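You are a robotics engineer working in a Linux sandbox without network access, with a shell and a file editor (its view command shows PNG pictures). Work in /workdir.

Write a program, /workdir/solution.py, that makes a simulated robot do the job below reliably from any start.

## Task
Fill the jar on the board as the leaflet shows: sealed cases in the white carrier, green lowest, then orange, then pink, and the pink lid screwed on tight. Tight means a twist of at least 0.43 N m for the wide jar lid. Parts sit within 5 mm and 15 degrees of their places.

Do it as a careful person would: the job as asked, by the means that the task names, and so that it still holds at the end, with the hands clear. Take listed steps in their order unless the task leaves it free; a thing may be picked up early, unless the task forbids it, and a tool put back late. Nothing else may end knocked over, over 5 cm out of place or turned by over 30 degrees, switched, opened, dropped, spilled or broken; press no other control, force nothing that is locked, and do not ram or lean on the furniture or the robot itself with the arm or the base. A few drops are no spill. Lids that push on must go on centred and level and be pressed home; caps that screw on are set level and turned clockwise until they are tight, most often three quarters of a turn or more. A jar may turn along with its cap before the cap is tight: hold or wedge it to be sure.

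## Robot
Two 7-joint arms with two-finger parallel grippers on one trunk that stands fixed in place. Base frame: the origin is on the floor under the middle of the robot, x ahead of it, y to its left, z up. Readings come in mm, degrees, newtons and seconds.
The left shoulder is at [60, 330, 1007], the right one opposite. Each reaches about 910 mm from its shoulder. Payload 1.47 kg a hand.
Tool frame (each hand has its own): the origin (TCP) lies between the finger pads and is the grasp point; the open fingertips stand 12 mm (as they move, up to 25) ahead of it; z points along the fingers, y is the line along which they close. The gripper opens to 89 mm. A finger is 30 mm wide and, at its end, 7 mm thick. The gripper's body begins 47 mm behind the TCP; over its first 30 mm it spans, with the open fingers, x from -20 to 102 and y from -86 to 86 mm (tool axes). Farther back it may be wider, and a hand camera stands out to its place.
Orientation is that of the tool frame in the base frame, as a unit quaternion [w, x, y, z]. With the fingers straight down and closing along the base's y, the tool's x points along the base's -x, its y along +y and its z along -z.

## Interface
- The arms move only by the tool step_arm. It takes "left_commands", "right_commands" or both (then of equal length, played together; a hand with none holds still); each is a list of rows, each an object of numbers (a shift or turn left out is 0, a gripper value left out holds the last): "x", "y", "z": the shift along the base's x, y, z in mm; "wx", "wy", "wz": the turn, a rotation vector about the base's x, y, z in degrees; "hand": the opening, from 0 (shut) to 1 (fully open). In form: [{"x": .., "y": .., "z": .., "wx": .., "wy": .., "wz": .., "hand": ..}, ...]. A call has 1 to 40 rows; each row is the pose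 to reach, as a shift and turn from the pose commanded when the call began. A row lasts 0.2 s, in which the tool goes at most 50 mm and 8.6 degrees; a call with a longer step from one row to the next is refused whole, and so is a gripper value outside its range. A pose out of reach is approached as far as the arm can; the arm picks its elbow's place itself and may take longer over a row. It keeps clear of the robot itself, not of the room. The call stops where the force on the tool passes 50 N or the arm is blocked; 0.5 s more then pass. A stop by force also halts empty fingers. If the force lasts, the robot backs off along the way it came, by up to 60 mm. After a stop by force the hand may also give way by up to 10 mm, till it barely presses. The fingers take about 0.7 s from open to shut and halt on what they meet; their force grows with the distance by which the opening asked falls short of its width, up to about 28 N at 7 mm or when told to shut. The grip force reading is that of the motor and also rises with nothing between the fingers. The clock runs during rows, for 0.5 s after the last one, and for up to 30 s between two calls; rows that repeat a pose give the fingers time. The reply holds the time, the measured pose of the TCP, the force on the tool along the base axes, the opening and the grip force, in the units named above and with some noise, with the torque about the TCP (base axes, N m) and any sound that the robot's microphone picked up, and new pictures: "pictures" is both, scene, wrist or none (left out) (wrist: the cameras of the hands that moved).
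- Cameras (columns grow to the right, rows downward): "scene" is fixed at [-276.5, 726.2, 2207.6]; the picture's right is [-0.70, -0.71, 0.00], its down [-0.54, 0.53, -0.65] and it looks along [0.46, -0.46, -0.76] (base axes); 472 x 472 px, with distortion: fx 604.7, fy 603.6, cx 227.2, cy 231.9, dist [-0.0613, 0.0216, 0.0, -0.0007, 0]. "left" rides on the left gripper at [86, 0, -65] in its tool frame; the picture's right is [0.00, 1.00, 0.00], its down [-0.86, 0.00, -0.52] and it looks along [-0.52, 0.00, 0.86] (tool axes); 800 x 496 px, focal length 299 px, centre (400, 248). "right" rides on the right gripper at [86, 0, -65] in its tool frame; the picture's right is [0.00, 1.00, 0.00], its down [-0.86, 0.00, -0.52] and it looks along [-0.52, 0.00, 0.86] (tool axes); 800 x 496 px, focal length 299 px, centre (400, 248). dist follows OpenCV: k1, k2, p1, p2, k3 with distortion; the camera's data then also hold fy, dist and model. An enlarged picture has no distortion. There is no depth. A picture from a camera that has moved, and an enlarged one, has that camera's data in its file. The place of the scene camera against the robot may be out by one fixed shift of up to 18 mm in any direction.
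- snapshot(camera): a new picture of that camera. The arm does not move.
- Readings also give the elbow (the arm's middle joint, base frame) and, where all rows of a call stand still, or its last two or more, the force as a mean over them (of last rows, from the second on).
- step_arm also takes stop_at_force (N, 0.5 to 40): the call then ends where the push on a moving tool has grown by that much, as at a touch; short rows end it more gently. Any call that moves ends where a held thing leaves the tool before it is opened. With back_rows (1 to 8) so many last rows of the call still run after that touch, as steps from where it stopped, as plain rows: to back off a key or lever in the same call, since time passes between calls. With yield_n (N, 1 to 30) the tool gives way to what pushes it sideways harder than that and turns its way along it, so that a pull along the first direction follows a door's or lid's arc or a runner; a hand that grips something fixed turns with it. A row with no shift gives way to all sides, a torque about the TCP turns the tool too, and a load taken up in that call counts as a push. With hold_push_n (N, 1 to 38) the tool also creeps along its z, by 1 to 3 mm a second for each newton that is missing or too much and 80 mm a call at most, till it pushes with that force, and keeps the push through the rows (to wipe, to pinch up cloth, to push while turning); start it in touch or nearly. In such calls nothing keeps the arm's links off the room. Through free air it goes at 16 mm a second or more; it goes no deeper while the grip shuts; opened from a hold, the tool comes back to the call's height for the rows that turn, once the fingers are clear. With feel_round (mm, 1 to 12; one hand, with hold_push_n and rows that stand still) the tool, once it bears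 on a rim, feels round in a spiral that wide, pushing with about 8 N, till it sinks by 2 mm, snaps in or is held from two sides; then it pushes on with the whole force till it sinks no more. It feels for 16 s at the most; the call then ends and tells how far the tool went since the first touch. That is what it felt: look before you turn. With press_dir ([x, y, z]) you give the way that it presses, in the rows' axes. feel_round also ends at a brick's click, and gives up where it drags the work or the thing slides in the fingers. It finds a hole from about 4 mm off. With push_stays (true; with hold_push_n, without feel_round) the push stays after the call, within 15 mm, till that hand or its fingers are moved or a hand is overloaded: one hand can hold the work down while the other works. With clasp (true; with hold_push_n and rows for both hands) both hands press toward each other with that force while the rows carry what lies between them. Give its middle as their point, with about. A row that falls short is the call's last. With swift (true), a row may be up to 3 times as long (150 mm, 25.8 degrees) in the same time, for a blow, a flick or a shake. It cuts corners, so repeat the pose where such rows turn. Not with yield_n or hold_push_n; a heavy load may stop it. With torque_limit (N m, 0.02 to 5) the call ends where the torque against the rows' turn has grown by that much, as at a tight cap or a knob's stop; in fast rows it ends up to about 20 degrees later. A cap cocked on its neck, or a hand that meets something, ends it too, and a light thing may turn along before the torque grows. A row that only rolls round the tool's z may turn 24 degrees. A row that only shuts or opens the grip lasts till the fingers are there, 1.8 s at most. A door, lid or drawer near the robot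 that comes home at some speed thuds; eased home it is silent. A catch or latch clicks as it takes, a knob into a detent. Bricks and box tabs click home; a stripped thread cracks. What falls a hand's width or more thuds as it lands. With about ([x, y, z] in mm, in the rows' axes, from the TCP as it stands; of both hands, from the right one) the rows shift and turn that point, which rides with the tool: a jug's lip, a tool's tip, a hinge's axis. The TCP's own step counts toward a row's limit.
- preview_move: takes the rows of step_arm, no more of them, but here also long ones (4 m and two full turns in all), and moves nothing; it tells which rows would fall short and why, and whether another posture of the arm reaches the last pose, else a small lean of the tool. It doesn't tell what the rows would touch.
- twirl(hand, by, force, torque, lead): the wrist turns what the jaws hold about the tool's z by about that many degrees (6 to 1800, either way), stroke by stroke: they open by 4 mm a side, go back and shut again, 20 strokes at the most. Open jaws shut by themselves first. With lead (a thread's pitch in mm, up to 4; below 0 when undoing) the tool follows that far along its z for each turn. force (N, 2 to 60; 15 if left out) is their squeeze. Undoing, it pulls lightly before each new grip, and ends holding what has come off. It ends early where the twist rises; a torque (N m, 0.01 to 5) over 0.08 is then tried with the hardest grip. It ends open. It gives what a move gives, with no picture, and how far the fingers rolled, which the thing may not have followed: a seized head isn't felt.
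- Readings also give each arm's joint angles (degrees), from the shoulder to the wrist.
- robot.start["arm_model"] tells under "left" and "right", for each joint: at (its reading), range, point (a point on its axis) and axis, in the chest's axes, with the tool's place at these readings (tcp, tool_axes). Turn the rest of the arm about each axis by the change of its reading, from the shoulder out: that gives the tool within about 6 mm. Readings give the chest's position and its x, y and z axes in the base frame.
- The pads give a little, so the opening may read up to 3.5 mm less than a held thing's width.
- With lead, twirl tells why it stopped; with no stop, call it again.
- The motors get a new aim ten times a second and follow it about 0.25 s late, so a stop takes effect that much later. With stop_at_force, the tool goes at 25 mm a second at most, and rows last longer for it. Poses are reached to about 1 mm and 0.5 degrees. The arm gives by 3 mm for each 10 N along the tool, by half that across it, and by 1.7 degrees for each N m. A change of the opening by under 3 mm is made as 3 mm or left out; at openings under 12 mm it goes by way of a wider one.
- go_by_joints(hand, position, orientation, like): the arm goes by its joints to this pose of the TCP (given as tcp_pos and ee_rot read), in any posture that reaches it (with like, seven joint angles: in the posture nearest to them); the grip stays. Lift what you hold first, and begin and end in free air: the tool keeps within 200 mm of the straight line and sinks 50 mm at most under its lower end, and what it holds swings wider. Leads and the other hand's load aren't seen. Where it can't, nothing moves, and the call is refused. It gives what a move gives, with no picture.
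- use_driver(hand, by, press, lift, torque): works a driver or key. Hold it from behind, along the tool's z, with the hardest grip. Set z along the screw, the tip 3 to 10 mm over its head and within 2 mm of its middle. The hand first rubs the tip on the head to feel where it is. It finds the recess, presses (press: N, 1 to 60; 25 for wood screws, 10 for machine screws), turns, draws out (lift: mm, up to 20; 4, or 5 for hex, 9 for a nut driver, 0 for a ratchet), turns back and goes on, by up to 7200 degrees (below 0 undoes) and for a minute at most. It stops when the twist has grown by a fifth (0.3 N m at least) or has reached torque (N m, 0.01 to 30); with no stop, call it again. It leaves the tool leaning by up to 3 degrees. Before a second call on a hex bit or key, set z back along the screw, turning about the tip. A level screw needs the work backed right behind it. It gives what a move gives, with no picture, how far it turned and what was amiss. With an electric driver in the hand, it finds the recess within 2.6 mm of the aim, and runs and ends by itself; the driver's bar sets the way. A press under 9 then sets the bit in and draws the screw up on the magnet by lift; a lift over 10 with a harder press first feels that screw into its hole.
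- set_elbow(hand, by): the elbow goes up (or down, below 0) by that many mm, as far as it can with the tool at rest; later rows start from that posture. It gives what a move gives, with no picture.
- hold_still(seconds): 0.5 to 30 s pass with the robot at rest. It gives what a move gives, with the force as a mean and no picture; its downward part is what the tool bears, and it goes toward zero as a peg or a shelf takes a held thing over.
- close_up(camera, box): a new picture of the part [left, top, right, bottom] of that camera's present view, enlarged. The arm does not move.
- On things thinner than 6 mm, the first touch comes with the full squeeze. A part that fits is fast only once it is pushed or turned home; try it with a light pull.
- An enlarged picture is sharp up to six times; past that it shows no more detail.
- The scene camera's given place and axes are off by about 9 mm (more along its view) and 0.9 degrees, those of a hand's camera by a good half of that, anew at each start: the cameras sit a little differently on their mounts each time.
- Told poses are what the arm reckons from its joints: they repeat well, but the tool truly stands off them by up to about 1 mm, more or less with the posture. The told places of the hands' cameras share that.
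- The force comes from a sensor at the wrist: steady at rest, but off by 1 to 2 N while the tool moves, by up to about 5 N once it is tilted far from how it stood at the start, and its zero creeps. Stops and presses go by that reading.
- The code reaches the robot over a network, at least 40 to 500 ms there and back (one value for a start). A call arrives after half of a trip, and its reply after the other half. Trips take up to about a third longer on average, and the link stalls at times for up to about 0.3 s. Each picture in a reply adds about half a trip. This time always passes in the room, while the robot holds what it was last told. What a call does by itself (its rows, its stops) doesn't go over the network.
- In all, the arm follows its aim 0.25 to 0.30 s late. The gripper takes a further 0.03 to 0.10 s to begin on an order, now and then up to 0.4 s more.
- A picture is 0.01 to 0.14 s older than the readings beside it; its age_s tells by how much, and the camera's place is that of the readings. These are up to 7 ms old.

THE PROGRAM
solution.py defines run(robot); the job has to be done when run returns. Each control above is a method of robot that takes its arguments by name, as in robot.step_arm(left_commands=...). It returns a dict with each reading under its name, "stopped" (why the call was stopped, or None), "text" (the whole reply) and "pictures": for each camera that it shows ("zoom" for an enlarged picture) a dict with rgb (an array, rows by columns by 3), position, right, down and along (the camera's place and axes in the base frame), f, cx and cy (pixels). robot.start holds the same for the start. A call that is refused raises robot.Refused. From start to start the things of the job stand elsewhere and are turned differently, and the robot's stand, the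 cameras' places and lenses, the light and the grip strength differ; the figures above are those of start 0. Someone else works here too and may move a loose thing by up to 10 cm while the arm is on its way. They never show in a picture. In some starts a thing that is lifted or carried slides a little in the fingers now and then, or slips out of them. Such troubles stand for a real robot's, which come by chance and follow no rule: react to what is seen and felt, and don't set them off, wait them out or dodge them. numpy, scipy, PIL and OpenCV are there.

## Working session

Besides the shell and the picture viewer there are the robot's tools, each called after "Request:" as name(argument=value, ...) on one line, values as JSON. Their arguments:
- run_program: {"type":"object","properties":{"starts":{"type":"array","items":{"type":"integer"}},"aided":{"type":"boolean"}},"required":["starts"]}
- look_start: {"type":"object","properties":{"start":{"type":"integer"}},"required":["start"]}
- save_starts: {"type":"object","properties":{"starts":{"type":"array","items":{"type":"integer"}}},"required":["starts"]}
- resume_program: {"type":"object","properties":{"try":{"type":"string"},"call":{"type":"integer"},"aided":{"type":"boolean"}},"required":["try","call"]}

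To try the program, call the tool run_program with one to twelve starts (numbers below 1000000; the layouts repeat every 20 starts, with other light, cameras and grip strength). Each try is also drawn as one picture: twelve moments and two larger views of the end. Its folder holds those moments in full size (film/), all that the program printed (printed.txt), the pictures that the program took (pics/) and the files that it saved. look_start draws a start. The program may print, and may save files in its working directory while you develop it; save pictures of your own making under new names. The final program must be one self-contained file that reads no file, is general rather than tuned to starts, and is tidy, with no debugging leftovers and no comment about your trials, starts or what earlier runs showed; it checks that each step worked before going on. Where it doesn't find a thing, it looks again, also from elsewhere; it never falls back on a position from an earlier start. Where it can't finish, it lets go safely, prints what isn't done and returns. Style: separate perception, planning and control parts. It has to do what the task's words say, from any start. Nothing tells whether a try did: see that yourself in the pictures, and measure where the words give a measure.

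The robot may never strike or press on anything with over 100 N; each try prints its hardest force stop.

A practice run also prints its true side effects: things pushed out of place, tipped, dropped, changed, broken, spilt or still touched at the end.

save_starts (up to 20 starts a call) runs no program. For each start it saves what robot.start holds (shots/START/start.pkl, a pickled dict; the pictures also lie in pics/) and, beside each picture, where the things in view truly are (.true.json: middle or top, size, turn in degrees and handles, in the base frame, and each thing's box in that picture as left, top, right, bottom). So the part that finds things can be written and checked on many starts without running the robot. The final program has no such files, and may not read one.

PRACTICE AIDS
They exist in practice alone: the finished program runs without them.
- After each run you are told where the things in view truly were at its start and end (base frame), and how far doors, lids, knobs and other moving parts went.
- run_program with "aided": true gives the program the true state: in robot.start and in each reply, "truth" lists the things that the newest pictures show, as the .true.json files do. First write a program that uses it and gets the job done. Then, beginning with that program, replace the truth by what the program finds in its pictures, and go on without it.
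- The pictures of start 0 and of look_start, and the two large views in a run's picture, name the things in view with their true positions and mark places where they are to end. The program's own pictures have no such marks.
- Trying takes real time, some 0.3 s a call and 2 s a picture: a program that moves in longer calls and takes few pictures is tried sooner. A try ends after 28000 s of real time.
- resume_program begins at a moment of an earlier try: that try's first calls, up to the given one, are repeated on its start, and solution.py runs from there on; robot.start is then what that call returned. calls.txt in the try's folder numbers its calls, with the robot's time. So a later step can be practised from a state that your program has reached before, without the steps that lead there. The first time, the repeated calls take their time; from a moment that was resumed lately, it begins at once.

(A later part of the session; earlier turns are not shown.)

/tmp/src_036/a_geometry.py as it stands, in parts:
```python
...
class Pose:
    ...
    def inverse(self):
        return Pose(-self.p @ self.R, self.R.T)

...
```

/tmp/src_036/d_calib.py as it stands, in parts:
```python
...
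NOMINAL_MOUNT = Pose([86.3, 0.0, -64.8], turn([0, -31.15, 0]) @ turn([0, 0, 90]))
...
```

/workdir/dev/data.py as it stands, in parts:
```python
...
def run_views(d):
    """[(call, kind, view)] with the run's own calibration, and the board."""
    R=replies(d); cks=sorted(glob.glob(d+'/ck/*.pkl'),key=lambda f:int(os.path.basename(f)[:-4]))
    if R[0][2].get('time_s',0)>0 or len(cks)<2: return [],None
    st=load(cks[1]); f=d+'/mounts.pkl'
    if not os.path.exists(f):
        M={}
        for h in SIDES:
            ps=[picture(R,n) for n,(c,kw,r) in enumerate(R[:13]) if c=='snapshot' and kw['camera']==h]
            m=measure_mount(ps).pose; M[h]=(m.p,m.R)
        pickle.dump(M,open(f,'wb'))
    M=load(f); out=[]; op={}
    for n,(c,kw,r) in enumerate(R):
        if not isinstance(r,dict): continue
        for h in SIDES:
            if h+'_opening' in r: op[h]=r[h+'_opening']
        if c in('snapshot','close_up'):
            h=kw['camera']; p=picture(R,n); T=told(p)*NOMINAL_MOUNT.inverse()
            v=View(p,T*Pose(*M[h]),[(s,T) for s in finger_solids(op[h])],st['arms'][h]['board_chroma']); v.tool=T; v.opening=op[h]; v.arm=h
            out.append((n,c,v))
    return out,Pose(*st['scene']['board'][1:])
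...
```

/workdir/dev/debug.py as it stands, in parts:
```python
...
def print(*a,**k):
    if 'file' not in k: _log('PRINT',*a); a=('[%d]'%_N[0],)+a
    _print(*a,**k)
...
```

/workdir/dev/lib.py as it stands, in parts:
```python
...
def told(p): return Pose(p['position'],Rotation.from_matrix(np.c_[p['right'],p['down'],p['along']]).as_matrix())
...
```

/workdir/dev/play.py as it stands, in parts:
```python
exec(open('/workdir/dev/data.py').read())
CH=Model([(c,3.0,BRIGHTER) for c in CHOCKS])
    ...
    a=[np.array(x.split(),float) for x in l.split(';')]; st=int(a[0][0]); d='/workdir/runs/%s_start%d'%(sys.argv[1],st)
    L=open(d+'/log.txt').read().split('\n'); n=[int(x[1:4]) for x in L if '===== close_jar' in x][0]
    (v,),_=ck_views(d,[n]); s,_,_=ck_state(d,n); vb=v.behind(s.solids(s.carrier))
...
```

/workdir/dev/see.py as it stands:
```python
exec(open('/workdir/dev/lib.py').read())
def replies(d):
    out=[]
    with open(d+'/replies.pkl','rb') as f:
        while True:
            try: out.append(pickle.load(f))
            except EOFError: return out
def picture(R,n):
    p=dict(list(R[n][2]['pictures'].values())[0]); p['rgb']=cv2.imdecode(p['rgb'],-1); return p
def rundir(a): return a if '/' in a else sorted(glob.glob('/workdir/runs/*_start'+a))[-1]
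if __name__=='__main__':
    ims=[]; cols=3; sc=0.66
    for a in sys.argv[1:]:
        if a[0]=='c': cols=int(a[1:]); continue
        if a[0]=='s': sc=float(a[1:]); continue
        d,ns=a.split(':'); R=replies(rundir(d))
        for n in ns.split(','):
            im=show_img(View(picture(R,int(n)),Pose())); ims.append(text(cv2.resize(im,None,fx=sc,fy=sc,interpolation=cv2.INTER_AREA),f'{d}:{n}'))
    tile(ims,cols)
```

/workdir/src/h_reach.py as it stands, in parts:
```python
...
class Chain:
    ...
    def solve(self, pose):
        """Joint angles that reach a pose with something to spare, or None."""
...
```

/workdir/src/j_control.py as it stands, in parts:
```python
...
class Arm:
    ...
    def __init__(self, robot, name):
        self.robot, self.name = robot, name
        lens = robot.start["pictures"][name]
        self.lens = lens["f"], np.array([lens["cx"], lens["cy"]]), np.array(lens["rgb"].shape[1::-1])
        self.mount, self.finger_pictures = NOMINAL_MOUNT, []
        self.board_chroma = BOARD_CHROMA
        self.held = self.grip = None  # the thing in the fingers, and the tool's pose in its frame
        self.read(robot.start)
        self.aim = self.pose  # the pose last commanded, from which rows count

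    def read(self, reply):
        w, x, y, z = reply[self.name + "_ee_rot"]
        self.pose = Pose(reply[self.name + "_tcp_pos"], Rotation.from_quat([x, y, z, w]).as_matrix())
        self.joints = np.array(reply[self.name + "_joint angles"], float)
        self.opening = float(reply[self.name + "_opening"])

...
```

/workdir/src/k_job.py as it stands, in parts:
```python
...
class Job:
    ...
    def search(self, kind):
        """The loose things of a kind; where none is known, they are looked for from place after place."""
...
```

```bash
cd /workdir; cat > /tmp/bias.py <<'P'
exec(open('/workdir/dev/data.py').read())
import re
np.set_printoptions(precision=1)
for d in sorted(glob.glob('/workdir/runs/040_start*')+glob.glob('/workdir/runs/035_start*')):
    R=replies(d); L=open(d+'/log.txt').read().split('\n'); obs=[]; seg=0
    for l in L:
        if 'touch' in l: 
            m=re.search(r'touch \[ *([-\d.]+) +([-\d.]+) +([-\d.]+)',l)
            if obs and np.hypot(float(m[1])-obs[-1][3][0],float(m[2])-obs[-1][3][1])<60: seg+=1
        if 'Trouble' in l and 'slipped' in l: seg+=1
        m=re.match(r"\[ *(\d+).*fit \['carrier'\] sup ([\d.]+) \[(.*?)\] yaw (\S+)",l)
        if m and float(m[2])>0.5:
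            n=int(m[1]); c,kw,r=R[n]
            if c!='close_up': continue
            T=told(list(r['pictures'].values())[0])*NOMINAL_MOUNT.inverse(); p=np.array(m[3].split(),float)
            if abs(p[2]-764.5)<2.5: obs.append((seg,kw['camera'],T.R[:2,:2],p))
    A=[];y=[]
    for a,b in zip(obs,obs[1:]):
        if a[0]==b[0]:
            row=np.zeros((2,6))
            for o,s in((b,1),(a,-1)):
                k=2*(o[1]=='right'); row[:,k:k+2]+=s*o[2]; row[:,4:6]+=s*np.eye(2)*(o[1]=='right')
            A.append(row); y.append((b[3]-a[3])[:2])
    A=np.concatenate(A); y=np.concatenate(y); x=np.linalg.solve(A.T@A+0.15*np.eye(6),A.T@y)
    print(d[-12:],len(y)//2,'rms %.2f -> %.2f'%(np.sqrt((y**2).mean()*2),np.sqrt(((y-A@x)**2).mean()*2)),'L',x[:2],'R',x[2:4],'R-L',x[4:],''.join(o[1][0] for o in obs))
P
python3 /tmp/bias.py
```

```text
035_start684 7 rms 1.15 -> 0.45 L [-0.5 -0.1] R [-0.6 -0.5] R-L [0.1 0.8] rrlllllllllllllll
035_start685 7 rms 0.63 -> 0.46 L [-0.2 -0.3] R [0. 0.] R-L [0. 0.] llllllllllllllllllll
035_start686 7 rms 0.73 -> 0.33 L [-0.4  0.1] R [-0.7  0.3] R-L [0.6 0.2] rrrrllllllllllllll
035_start687 7 rms 2.19 -> 0.37 L [-0.6  0.1] R [-0.7 -0.2] R-L [-0.1  2.2] rrrrllllllrrrrrll
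035_start688 9 rms 1.42 -> 0.27 L [-0.6  0.1] R [-0.8 -0.1] R-L [-0.7 -0.3] rrrrrrrrrrrrlllllll
035_start689 8 rms 1.42 -> 0.58 L [0. 0.] R [-0.7 -0.1] R-L [0. 0.] rrrrrrrrrrrrrrrrrr
035_start690 7 rms 1.27 -> 0.47 L [-0.6  0.1] R [-0.7 -0.3] R-L [0. 0.] rrrrrrrrrlllllllllllll
035_start691 10 rms 0.80 -> 0.41 L [0. 0.] R [-0.5 -0.1] R-L [0. 0.] rrrrrrrrrrrrrrrrrrrrrrr
035_start692 8 rms 1.14 -> 0.42 L [-0.4  0.6] R [-0.6 -0.1] R-L [-0.3  0.7] rrrrrrrrrrrrrrrrll
035_start693 7 rms 1.45 -> 0.29 L [-0.7 -0. ] R [-0.8 -0.7] R-L [1.6 1.5] rrrrrlllllllllllllll
035_start694 9 rms 1.34 -> 0.38 L [-0.8  0.1] R [-0.5 -0. ] R-L [-0.7 -0.7] rrrrllllrrrrrrlllll
035_start695 8 rms 1.32 -> 0.37 L [-0.5  0.1] R [-1.1  0. ] R-L [0.5 0.4] rrrrlllllllllllrrll
040_start703 9 rms 0.82 -> 0.43 L [-0.3  0.1] R [-0.7  0. ] R-L [-0.6  0.5] rrrrllllllllllllllllllr
040_start708 7 rms 1.19 -> 0.36 L [-0.7  0.1] R [-1.1 -0.1] R-L [0. 0.] llllllllllllllllrrr
040_start709 9 rms 1.09 -> 0.49 L [ 0.  -0.4] R [-0.6  0.1] R-L [ 0.4 -0. ] rrrrrrrrrrrrrrrrlrr
040_start710 8 rms 0.83 -> 0.41 L [-0.3  0.1] R [-0.5 -0.1] R-L [-0.1 -0.4] rrrrrrrrrrrllllllrrr
040_start711 9 rms 1.44 -> 0.36 L [0. 0.] R [-0.9 -0.1] R-L [0. 0.] rrrrrrrrrrrrrrrrrrrrrr
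040_start712 7 rms 0.97 -> 0.36 L [0. 0.] R [-0.5 -0.3] R-L [0. 0.] rrrrrrrrrrrrrrrrll
040_start713 5 rms 1.40 -> 0.17 L [-0.9  0.2] R [-0.6 -0.6] R-L [0.  0.5] rrrrlllllllllllr
040_start714 10 rms 0.29 -> 0.17 L [-0.1  0.1] R [-0.3 -0.1] R-L [-0.1  0.2] rrrrlllllrrllllllllllll
040_start715 9 rms 1.35 -> 0.45 L [-1.   0.1] R [-0.8 -0.1] R-L [ 0.1 -0.6] rrrrlllllllllllrrlllr
040_start716 9 rms 1.13 -> 0.37 L [-0.7  0.2] R [-0.4 -0.2] R-L [-0.3  0.3] rrrrllllllrrrlllllllllr
```

```bash
cd /workdir; ls; ls src exp dev; cat build.sh; wc -l src/*
```

```text
build.sh
dev
exp
pics
runs
shots
solution.py
src
start0
dev:
ba.pkl
ba.py
base.py
centre_data.py
data.py
debug.py
drops.py
ed.py
fake.py
fin.py
jarerr.py
jarview.py
kin.py
learn_fingers.py
lib.py
logs.py
margin.py
mont.py
odrops.py
plantest.py
play.py
rect.py
redrop.py
see.py
strays.pkl
strays.py
straytest.py
sub.py

exp:
drop.py
drop1.py
drop2.py
drop3.py
drop4.py
lid.py
lid1.py
lid2.py
odrop.py
odrop2.py
probe.py
res.py
settle.py
stress.py
stuck.py
tw1.py
tw2.py
tw3.py
tw4.py

src:
a_geometry.py
b_parts.py
c_core.py
d_calib.py
e_models.py
f_find.py
g_scene.py
h_reach.py
i_plan.py
j_control.py
k_job.py
#!/bin/bash
# usage: build.sh [final | extra.py]
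cd /workdir
python3 - "$@" <<'P'
import sys,glob
s='\n\n\n'.join(open(f).read().strip('\n') for f in sorted(glob.glob('src/*.py')))+'\n'
if sys.argv[1:]!=['final']:
    s+=open('dev/debug.py').read()
    for f in sys.argv[1:]: s+='\n'+open(f).read()
open('solution.py','w').write(s); compile(s,'solution.py','exec'); print(len(s.splitlines()),'lines')
P
   163 src/a_geometry.py
   104 src/b_parts.py
   189 src/c_core.py
    35 src/d_calib.py
    95 src/e_models.py
   326 src/f_find.py
   216 src/g_scene.py
    68 src/h_reach.py
   381 src/i_plan.py
   152 src/j_control.py
   588 src/k_job.py
  2317 total
```

```bash
cd /workdir; ./build.sh final; cp solution.py /tmp/solution_pre041.py; cp -r src /tmp/src_pre041; cat src/k_job.py
```

```text
2337 lines
# =====================================================================================
# The job
# =====================================================================================

# Places for the left hand, mirrored for the right: to look for the board, and to wait.
FIRST_LOOKOUTS = [(330, 170, 1100), (450, 170, 1130), (400, 280, 1080)]
PARKING = (280, 390, 1280)
# Places over the board to look from: arm, x and y in the board's frame, turn of the hand against the arm.
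LOOKOUTS = [("left", (-50, 130), 25), ("right", (-50, -130), 25), ("right", (-90, -250), 90),
            ("left", (-90, 250), 90), ("left", (-20, 60), 160), ("right", (-60, -60), 160)]
# How often each step may be taken, and how many searches may be in vain, till one more case is packed.
TRIES = {"survey": 3, "recover": 14, "place_carrier": 8, "pack_case": 12, "lift_carrier": 3, "take_off_stray": 6,
         "set_right": 7, "centre_carrier": 2, "close_jar": 5}
VAIN_SEARCHES = 3


class Job:
    def __init__(self, robot):
        start = robot.start
        chest = Pose(start["chest position"], np.transpose(start["chest axes"]))
        self.chains = {name: Chain(start["arm_model"][name], chest) for name in SIDES}
        self.arms = {name: Arm(robot, name) for name in SIDES}
        self.arm = self.arms["right"]  # the one at work; the other is parked
        self.scene = Scene()
        self.planner = Planner(self.scene, self.chains)
        self.tried = collections.Counter()
        self.surveyed = self.tight = self.troubled = False

    # ---- Getting about ---------------------------------------------------------------

    def travel(self, arm, goal):
        points = hand_wires(round(arm.opening))
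        if arm.held:
            points = np.r_[points, arm.grip.local(arm.held.part.wires)]
        route = goal and self.planner.route(arm.name, arm.joints, goal, points)
        if not route:
            raise Trouble(f"the {arm.name} arm has no free way")
        for pose, joints in route:
            try:
                arm.swing(pose, joints)
            except Refused:
                for waypoint in self.chains[arm.name].between(arm.joints, joints, 6) + [pose]:
                    arm.glide(waypoint)

    def downward(self, arm, place, swivel, pitch=0.0):
        """The tool pointing down at a place, swivelled outward from the line of its arm."""
        yaw = bearing(place - self.chains[arm.name].shoulder) + SIDES[arm.name] * swivel
        return Pose(place, turn([0, 0, yaw]) @ DOWN @ turn([0, pitch, 0]))

    def park(self, arm):
        goal = self.downward(arm, np.multiply(PARKING, [1, SIDES[arm.name], 1]), 60)
        if not arm.aim.near(goal, 10, 10):
            self.travel(arm, goal)

    def send(self, name, goal, opening):
        """Put an arm to work at or near a pose in free air, with the other one parked."""
        for arm in self.arms.values():
            if arm.name != name:
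                self.park(arm)
        self.arm = self.arms[name]
        if goal is None or not self.arm.aim.near(goal, 30, 25):
            self.travel(self.arm, goal)
        self.arm.set_opening(opening)

    def hover_for(self, move):
        """Send the arm of a move over its thing; returns that pose."""
        if move is None:
            raise Trouble("no way was found to reach the jar")
        hover = self.planner.hover(move.arm, move.thing.part, move.grip, move.thing.pose)
        with self.planner.trying(move.arm, move.thing.pose * move.grip):
            self.send(move.arm, hover, move.thing.part.opening)
        return hover

    def hover_over(self, thing):
        """Send an arm to where its camera sees a thing from near by."""
        self.scene.forget(thing)  # till it is seen again
        for name in self.arm_order():
            for pose in self.planner.viewpoints(name, thing.pose.p):
                return self.send(name, pose, thing.part.opening)
        raise Trouble(f"the {thing.name} is out of reach")

    def arm_order(self):
        return sorted(SIDES, key=lambda name: name != self.arm.name)

    def hold_of(self, thing):
        """The best move that takes the carrier or the lid by its knob where it stands, or None."""
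        return next(self.planner.holds(thing, self.arm_order()), None)

    def rise(self):
        """Go up to the height of travel."""
        arm = self.arm
        ways = self.planner.ways_up(arm.name, arm.aim, overhang(arm.held.part, arm.grip) if arm.held else 0.0)
        if ways:
            arm.glide(*next((way for way in ways if arm.can_glide(*way)), ways[0]))

    def sink_toward(self, tool):
        """Go from a hover till the fingers are just before a pose, if the arm can go on to it from there."""
        with self.planner.trying(self.arm.name, tool):
            if not self.arm.can_glide(tool.backed(STAND_OFF), tool):
                raise Trouble(f"the {self.arm.name} arm can't reach down as planned")
            self.arm.glide(tool.backed(STAND_OFF))

    # ---- Looking ---------------------------------------------------------------------

    def find_board(self):
        for place in FIRST_LOOKOUTS:
            for arm in sorted(self.arms.values(), key=lambda arm: abs(arm.pose.p[1])):
                goal = self.downward(arm, np.multiply(place, [1, SIDES[arm.name], 1]), 30)
                arm.swing(goal, self.chains[arm.name].solve(goal))
                arm.set_opening(FULL_OPENING)
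            fit = find_board([arm.look() for arm in self.arms.values()])
            if fit.support > FAINT:
                return fit.pose
        raise Trouble("the board with the jar was not found")

    def look_out(self, name, place, swivel):
        goal = self.downward(self.arms[name], self.scene.board.apply([*place, 250]), swivel, 12)
        self.send(name, self.chains[name].leaned_in(goal, goal.p, 24), FULL_OPENING)
        view = self.arm.look()
        view.board_chroma = self.arm.board_chroma = board_chroma(view, self.scene.board)
        return view

    def survey(self):
        """Find the board, then the jar closely from two sides, and all that lies about."""
        self.scene.board = self.find_board()
        wide, close = [], []
        for lookout in LOOKOUTS[:2]:
            wide.append(self.look_out(*lookout))
            close.append(self.arm.look_at(self.scene.board.apply(45 * UP), 95))
        fit = fit_jar(close, fit_jar(wide, self.scene.board, (5, 5, 5, 0, 0, 1)).pose)
        if fit.support < FAINT:
            raise Trouble("the jar was not seen clearly")
        self.scene.board = fit.pose
        for view in wide:
            self.scene.update(view)
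        self.surveyed = True

    def search(self, kind):
        """The loose things of a kind; where none is known, they are looked for from place after place."""
        for lookout in LOOKOUTS:
            if not self.scene.lying(kind):
                self.scene.update(self.look_out(*lookout))
                self.scene.margin = 150.0
        if not self.scene.lying(kind):
            self.tried["search"] += 1
            if kind in LAYERS and self.tried["search"] == 1:  # it may be hidden in the jar
                self.scene.stray = np.zeros(3)
            raise Trouble(f"no {Thing(kind, None).name} was found")
        return sorted(self.scene.lying(kind), key=lambda thing: np.linalg.norm(thing.pose.p - self.arm.pose.p))

    def gauge_grip(self, view):
        """See anew how the thing sits in the fingers, if it shows clearly; returns whether it did."""
        arm = self.arm
        fit = find_held(view.within(arm.pose), self.scene.model(arm.held.kind), arm.grip.inverse())
        if fit.support > SURE:
            arm.grip, arm.held.pose = fit.pose.inverse(), arm.pose * fit.pose
        return fit.support > SURE

    def gauge_jar(self, view):
        """See anew where the jar stands, if enough of it shows; returns whether it did."""
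        fit = fit_jar([view], self.scene.board, (3, 3, 1, 0, 0, 1))
        if fit.support > FAINT:
            self.scene.board = fit.pose
        return fit.support > FAINT

    def gauge_carrier(self, views, carrier, play=2.5):
        model = self.scene.model("carrier")
        fit = model.fit(views, carrier.pose, (play, play, 0.7, 0, 0, 4), WIDE_REACHES if play > 3 else FAIR_REACHES)
        if fit.support < LIKELY:
            self.scene.forget(carrier)
            raise Trouble("the carrier is not seen where it was")
        carrier.pose = fit.pose

    def gauge_lid(self):
        """See how the lid sits on the jar; returns its pose in the board's frame."""
        board = self.scene.board
        fit = find_lid_on_jar(self.arm.look_at(board.apply(JAR_HEIGHT * UP), 80).within(board))
        if fit.support < LIKELY:
            raise Trouble("the lid is not seen on the jar")
        self.scene.lid = Thing("lid", board * fit.pose)
        return fit.pose

    def inspect(self, carrier, filled=None):
        """See, from over it, how the carrier stands and how its topmost cases lie."""
        view = self.arm.look_at(carrier.middle, 66)
        self.gauge_carrier([view], carrier, 2.5 if self.scene.carrier else 6.0)
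        self.scene.read_bays(view, carrier, filled)

    def look_for_stray(self, carrier):
        """Look at the carrier from all round; returns the case that lies amiss on it, or None."""
        views = []
        for pose in self.planner.viewpoints(self.arm.name, carrier.pose.p):
            self.travel(self.arm, pose)
            views.append(self.arm.look_at(carrier.middle, 75))
        if len(views) < 2:
            raise Trouble("the carrier can't be seen from all round")
        self.gauge_carrier(views, carrier)
        return self.scene.read_stray(views, carrier)

    def look_into_jar(self):
        scene = self.scene
        self.hover_for(self.hold_of(Thing("carrier", scene.board * CARRIER_SEATS[0])))
        view = self.arm.look_at(scene.board.apply(60 * UP), 85)
        scene.read_jar(view)
        if scene.carrier and not scene.lid:
            self.gauge_jar(view.behind(scene.solids(scene.carrier)))
        elif not scene.lid and not self.gauge_jar(view):
            self.surveyed = False
            raise Trouble("the jar is not seen where it was")

    # ---- Taking and leaving ----------------------------------------------------------

    def approach(self, kind, plan):
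        """Hover over a thing of this kind that was just seen to be there; returns the move planned for it."""
        things, confirmed = self.search(kind), False
        for _ in range(4):
            move = plan(things)
            thing = move.thing if move else things[0]
            if move:
                hover = self.hover_for(move)
                if confirmed:
                    return move, hover
            elif confirmed:
                self.scene.forget(thing)
                raise Trouble(f"no way was found to take the {thing.name}")
            else:
                self.hover_over(thing)
            self.scene.update(self.arm.look(), within=260, expected=thing)
            confirmed = any(np.linalg.norm(seen.pose.p - thing.pose.p) < 30 for seen in self.scene.lying(kind))
            if confirmed and kind in LAYERS:
                case = self.search(kind)[0]
                self.scene.update(self.arm.look_at(case.middle, 42), kinds=[kind], expected=case)
            things = self.search(kind)[:1]
        raise Trouble(f"the {things[0].name} is not seen in the same place twice")

    def close_in(self, move):
        """Go from just before a thing till it is between the fingers."""
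        tool = move.thing.pose * move.grip
        with self.planner.trying(move.arm, tool):
            self.arm.glide(tool.backed(STAND_OFF - 12))
            if self.arm.feel(tool, 6) > 2.5:
                raise Trouble(f"the fingers met something on their way to the {move.thing.name}")

    def home_in(self, move):
        """Go from the hover to just before a loose thing, and see there how it lies."""
        arm, thing = self.arm, move.thing
        for _ in range(3):
            self.sink_toward(thing.pose * move.grip)
            with self.planner.trying(arm.name, thing.pose * move.grip):
                view = arm.look_at(thing.middle, thing.part.radius + 8)
                fit = self.scene.model(thing.kind).fit([view], thing.pose, (3, 3, 3, 6, 6, 5))
                if fit.support < SURE:
                    break
                believed, thing.pose = thing.pose, fit.pose.levelled() if fit.pose.tilt < 3.5 else fit.pose
                if (not self.planner.has_room(thing, thing.pose * move.grip, 0.5)
                        or move.bay is not None and sealed(view, thing.kind, thing.pose) < 0.05):
                    raise Trouble(f"the {thing.name} lies otherwise than it seemed")
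            if thing.pose.near(believed, 3.5, 6):
                return
        raise Trouble(f"the {thing.name} is no longer where it was seen")

    def take(self, kind, plan):
        """Pick up a loose thing of this kind; returns the move planned for it."""
        move, hover = self.approach(kind, plan)
        self.scene.forget(move.thing)
        if not self.arm.aim.near(hover, 10, 5):
            self.arm.glide(hover)
        self.home_in(move)
        self.close_in(move)
        self.arm.seize(move.thing, move.grip)
        self.arm.glide(self.arm.aim.backed(STAND_OFF), hover)
        return move

    def bring(self, goal):
        """Carry the held thing till it hovers over a pose."""
        hover = self.planner.hover(self.arm.name, self.arm.held.part, self.arm.grip, goal)
        self.travel(self.arm, hover)
        return hover

    def bring_to_jar(self, goal):
        """Carry the held carrier or lid to just over the jar's mouth; returns the goal as seen from there."""
        arm, seat = self.arm, self.scene.board.inverse() * goal
        self.bring(goal)
        view = arm.look_at(self.scene.board.apply(90 * UP), 100)
        if not self.gauge_grip(view) and arm.held.part is CARRIER:  # the lid is checked once it lies on the jar
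            raise Trouble("the carrier has shifted in the fingers")
        self.gauge_jar(view.behind(self.scene.solids(arm.held)))
        arm.glide(self.planner.over_mouth(arm.name, arm.held.part, arm.grip, self.scene.board * seat))
        return self.scene.board * seat

    def let_go(self):
        """Open the fingers; returns the thing that they held."""
        thing = self.arm.release(self.arm.held.part.opening)
        if thing.part is CARRIER:
            self.scene.carrier_yaw = thing.pose.yaw
        return thing

    def lay_down(self, rest):
        """Leave the held thing on the board, where it will rest in this pose."""
        arm = self.arm
        hover = self.bring(rest)
        self.sink_toward(rest * arm.grip)
        self.gauge_grip(arm.look_at(arm.held.middle, arm.held.part.radius + 15))
        tool = rest * arm.grip
        if arm.feel(tool.shifted(8 * UP), 4) < 2.5:
            arm.feel(tool.shifted(-1.5 * UP), 4)
        self.scene.loose.insert(0, self.let_go())
        arm.glide(arm.aim.backed(STAND_OFF), hover)

    def get_clear(self):
        """End with an empty hand, clear of everything."""
        arm = self.arm
        self.rise()
        if arm.held:
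            rest = next(self.planner.rests(arm.name, arm.held, arm.grip, [np.eye(3)], 12), None)
            if rest is None:
                raise Trouble(f"there is no room to put the {arm.held.name} down")
            self.lay_down(rest)

    # ---- The carrier -----------------------------------------------------------------

    def place_carrier(self):
        seats = [self.scene.board * seat for seat in CARRIER_SEATS]
        move = self.take("carrier", lambda things: self.planner.knob_move(things[0], seats, self.arm_order()))
        self.stand_carrier(self.bring_to_jar(move.goal))

    def stand_carrier(self, seat):
        """Lower the held carrier onto the jar's floor and leave it there."""
        if self.arm.feel((seat * self.arm.grip).shifted(-1.5 * UP), 4) > 6:
            raise Trouble("the carrier did not go down into the jar")
        self.leave_carrier()

    def put_carrier_back(self, seat):
        """Lower the held carrier again; if the jar came along with it, feel the jar back in between its chocks."""
        arm, tool = self.arm, seat * self.arm.grip
        arm.feel(tool.shifted(-1.5 * UP), 4)
        for _ in range(4):
            if arm.pose.p[2] > tool.p[2] + 2.5:
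                arm.settle()
        self.leave_carrier()

    def leave_carrier(self):
        self.scene.carrier = self.let_go()
        self.rise()
        self.look_into_jar()

    def seize_carrier(self, move):
        """Take hold of the carrier in the jar; returns what the empty hand weighed."""
        self.hover_for(move)
        self.gauge_carrier([self.arm.look_at(move.thing.middle, 66)], move.thing)
        self.sink_toward(move.thing.pose * move.grip)
        tare = self.arm.weigh()
        self.close_in(move)
        self.arm.seize(move.thing, move.grip)
        self.scene.carrier = None
        return tare

    def centre_carrier(self):
        self.seize_carrier(self.hold_of(self.scene.carrier))
        arm, seat = self.arm, self.scene.best_stand(self.arm.held.pose)
        arm.glide(arm.aim.shifted(4 * UP), (seat * arm.grip).shifted(4 * UP))
        self.stand_carrier(seat)

    def lift_carrier(self):
        """Stand the carrier on the board, where the fingers can get at all that is on it."""
        scene = self.scene
        focus = scene.stray if scene.stray is not None else scene.packed[scene.to_set_right()[0]].p
        move = self.planner.lifting(focus, self.arm_order())
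        heaviest = self.seize_carrier(move) + CARRIER_WEIGHT + CASE_WEIGHT * len(scene.packed) + 0.75 * JAR_WEIGHT
        arm, seat = self.arm, scene.carrier_seat(move.thing.pose)
        aside = (1.5 + 0.8 * self.tried["lift_carrier"]) * unit(focus * [-1, -1, 0])  # lest a case catch under the neck
        arm.glide(arm.aim.shifted(4 * UP), seat * Pose(aside + 5 * UP) * arm.grip)
        if arm.feel(arm.aim.shifted(JAR_HEIGHT * UP), 6) > 5 or scene.stray is not None and arm.weigh() > heaviest:
            self.put_carrier_back(seat)
            raise Trouble("the carrier does not come out of the jar")
        self.rise()
        self.lay_down(move.goal)

    # ---- The cases -------------------------------------------------------------------

    def pack_case(self):
        """Put one case into a bay, or else lay it so that it can go in next."""
        scene, planner = self.scene, self.planner
        layer = scene.open_layer()
        colour = LAYERS[layer]
        move = self.take(colour, lambda cases: planner.case_move(cases, layer, self.arm_order()))
        if move.bay is None:
            self.lay_down(move.goal)
            return
        arm, hover = self.arm, self.bring(move.goal)
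        view = arm.look_at(scene.carrier.pose.apply(55 * UP), 66)
        if not (self.gauge_grip(view) and planner.suits_bay(arm.grip)):
            raise Trouble(f"the {colour} case has shifted in the fingers")
        self.gauge_carrier([view.behind(scene.solids(arm.held))], scene.carrier)
        seat = scene.seat(layer, move.bay)
        mouth = planner.over_mouth(arm.name, CASE, arm.grip, seat)
        arm.glide(mouth)
        if arm.feel(planner.in_bay(arm.grip, seat), 4) > 5:
            raise Trouble(f"the {colour} case did not go down its bay")
        arm.release(CASE_WIDTH + 4.5)
        arm.glide(mouth, hover)
        self.inspect(scene.carrier, (layer, move.bay))
        if (layer, move.bay) not in scene.packed:
            raise Trouble(f"the {colour} case is not seen in its bay")
        if scene.full():
            self.look_into_jar()

    def visit_carrier(self):
        """Inspect the carrier, which stands on the board; returns it."""
        carrier = self.search("carrier")[0]
        self.hover_for(self.hold_of(carrier))
        self.inspect(carrier)
        return carrier

    def unpack(self, move, carrier):
        """Take a case off the carrier and lay it on the board."""
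        case, on_carrier = move.thing, carrier.pose.inverse() * move.thing.pose
        self.hover_for(move)
        arm = self.arm
        self.gauge_carrier([arm.look_at(carrier.middle, 75)], carrier)
        case.pose = carrier.pose * on_carrier
        hover, above, entry, tool = self.planner.way_in(move)
        with self.planner.trying(arm.name, tool):
            arm.glide(hover, above, entry)
            if arm.feel(tool, 3) > 2.5:
                arm.glide(entry)
                raise Trouble(f"the fingers met something on their way to the {case.name} on the carrier")
            arm.seize(case, move.grip)
            if arm.feel(entry, 6) > 2.5:
                arm.feel(tool, 3)
                arm.release(case.part.opening)
                arm.glide(entry)
                raise Trouble(f"the {case.name} is stuck on the carrier")
        arm.glide(above, hover)
        self.lay_down(move.goal)
        self.scene.forget(case)
        self.scene.update(arm.look(), within=200, kinds=[case.kind])

    def push(self, stroke):
        """Push a case along with the fingertips on its top."""
        arm = self.arms[stroke.arm]
        with self.planner.trying(arm.name, stroke.start):
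            self.send(arm.name, stroke.hover, stroke.opening)
            arm.glide(stroke.hover, stroke.start.backed(14))
            if arm.feel(stroke.start.backed(-6), 3) > 12:
                raise Trouble("the fingertips met something on their way to a case on the carrier")
        arm.rub(stroke.end.at_height(arm.aim.p[2]), 4)
        arm.glide(stroke.end.backed(STAND_OFF), stroke.hover)
        arm.set_opening(CASE.opening)

    def take_off_stray(self):
        """Draw a stray case off the carrier if it lies between two bays, or else pick it off."""
        carrier, arms = self.visit_carrier(), self.arm_order()
        stray = self.look_for_stray(carrier)
        if stray is None:
            return
        between = abs(wrap(bearing(self.scene.stray), 120)) > 35 and np.linalg.norm(self.scene.stray[:2]) < 50
        stroke = self.planner.dragging(stray, carrier, arms)
        rather_draw = stroke and between and self.tried["take_off_stray"] % 3 != 0
        move = None if rather_draw else self.planner.unpacking(stray, carrier, arms)
        if move:
            self.unpack(move, carrier)
        elif stroke:
            self.push(stroke)
            self.scene.update(self.arm.look(), within=200, kinds=[stray.kind])
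        else:
            raise Trouble(f"no way was found to take the stray {stray.name}")

    def set_right(self):
        """Push a crooked case to its seat or, where that does not serve, take it out of its bay."""
        scene, carrier = self.scene, self.visit_carrier()
        for place in scene.to_set_right()[:1]:
            stroke = self.planner.straightening(carrier, place, self.arm_order())
            if stroke and self.tried["set_right"] < TRIES["set_right"] - 1:
                self.push(stroke)
            else:
                case = Thing(LAYERS[place[0]], carrier.pose * scene.packed.pop(place))
                move = self.planner.unpacking(case, carrier, self.arm_order())
                if move:
                    self.unpack(move, carrier)
                else:
                    scene.packed[place] = carrier.pose.inverse() * case.pose
            self.visit_carrier()

    # ---- The lid ---------------------------------------------------------------------

    def place_lid(self):
        """Set the lid on the jar's neck; returns the grip, in which the open fingers stay."""
        seats = [self.scene.board * Pose.level(LID_LOOSE * UP, yaw) for yaw in range(0, 360, 30)]
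        move = self.take("lid", lambda things: self.planner.knob_move(things[0], seats, self.arm_order()))
        seat = self.bring_to_jar(move.goal)
        if abs(self.arm.feel((seat * self.arm.grip).shifted(-8 * UP), 5) - 8) > 4:
            raise Trouble("the lid did not go onto the jar's neck")
        self.scene.lid = self.let_go()
        return self.arm.grip

    def reach_for_lid(self):
        """Bring the open fingers to the knob of the lid on the jar; returns the grip."""
        move = self.hold_of(self.scene.lid)
        self.hover_for(move)
        self.sink_toward(move.thing.pose * move.grip)
        self.close_in(move)
        return move.grip

    def close_jar(self):
        """Screw the lid on; if it sits askew or does not run down its thread, take it off again."""
        grip = self.reach_for_lid() if self.scene.lid else self.place_lid()
        arm, before = self.arm, self.gauge_lid()
        if before.near(Pose(LID_LOOSE * UP), 6.5, 3):
            twist = arm.screw(540, 1.3 * LID_TIGHT, LID_PITCH)
            arm.set_opening(LID.opening)
            after = self.gauge_lid()
            if after.tilt < 1.5 and after.p[2] < max(before.p[2] - 1.5, LID_HOME + 1.5):
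                self.tight = twist > 1.05 * LID_TIGHT
                self.rise()
                return
        arm.screw(-400, 1.0, LID_PITCH)
        if arm.opening < LID.width + 3:
            arm.seize(self.scene.lid, grip)
            self.scene.lid = None
        raise Trouble("the lid did not sit right on the jar")

    # ---- The whole -------------------------------------------------------------------

    def recover(self):
        scene = self.scene
        self.get_clear()
        self.look_into_jar()
        if scene.carrier and scene.unaccounted():
            self.look_for_stray(scene.carrier)

    def agenda(self):
        """The steps that the state of the work calls for. Only the last of them can't be done without."""
        scene = self.scene
        if not self.surveyed:
            return [self.survey]
        if self.troubled:
            return [self.recover]
        if scene.lid:
            return [] if self.tight else [self.close_jar]
        amiss = [self.take_off_stray] if scene.stray is not None else []
        amiss += [self.set_right] if scene.to_set_right() else []
        if not scene.carrier:
            return amiss + [self.place_carrier]
        steps = [self.lift_carrier] if any(map(self.may_try, amiss)) else []
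        if not scene.full():
            return steps + [self.pack_case]
        return steps + ([self.centre_carrier] if scene.off_centre() else []) + [self.close_jar]

    def may_try(self, step):
        return self.tried[step.__name__] < TRIES[step.__name__] and self.tried["search"] < VAIN_SEARCHES

    def attempt(self, step):
        try:
            step()
            self.troubled = False
        except (Trouble, ValueError, cv2.error) as trouble:  # the latter two where a picture gives too little to go on
            print(f"Trouble: {trouble}.")
            self.troubled = True

    def work(self):
        most_packed = 0
        while step := next(filter(self.may_try, self.agenda()), None):
            self.tried[step.__name__] += 1
            self.attempt(step)
            if len(self.scene.packed) > most_packed:
                most_packed = len(self.scene.packed)
                self.tried.clear()

    def leave(self):
        if self.scene.board:
            self.get_clear()
            self.park(self.arm)

    def left_undone(self):
        scene = self.scene
        left = [] if scene.carrier else ["the carrier is not in the jar"]
        left += [f"{scene.missing(colour)} {colour} case(s) not packed" for colour in LAYERS if scene.missing(colour)]
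        left += [f"a {LAYERS[layer]} case does not sit in its place" for layer, _ in scene.crooked(ALLOWED)]
        return left if self.tight else left + ["the lid is not screwed on tight"]


def run(robot):
    job = Job(robot)
    job.work()
    job.attempt(job.leave)
    left = job.left_undone()
    print(f"Not done: {'; '.join(left)}." if left else "Done: the jar is filled and its lid is tight.")
```

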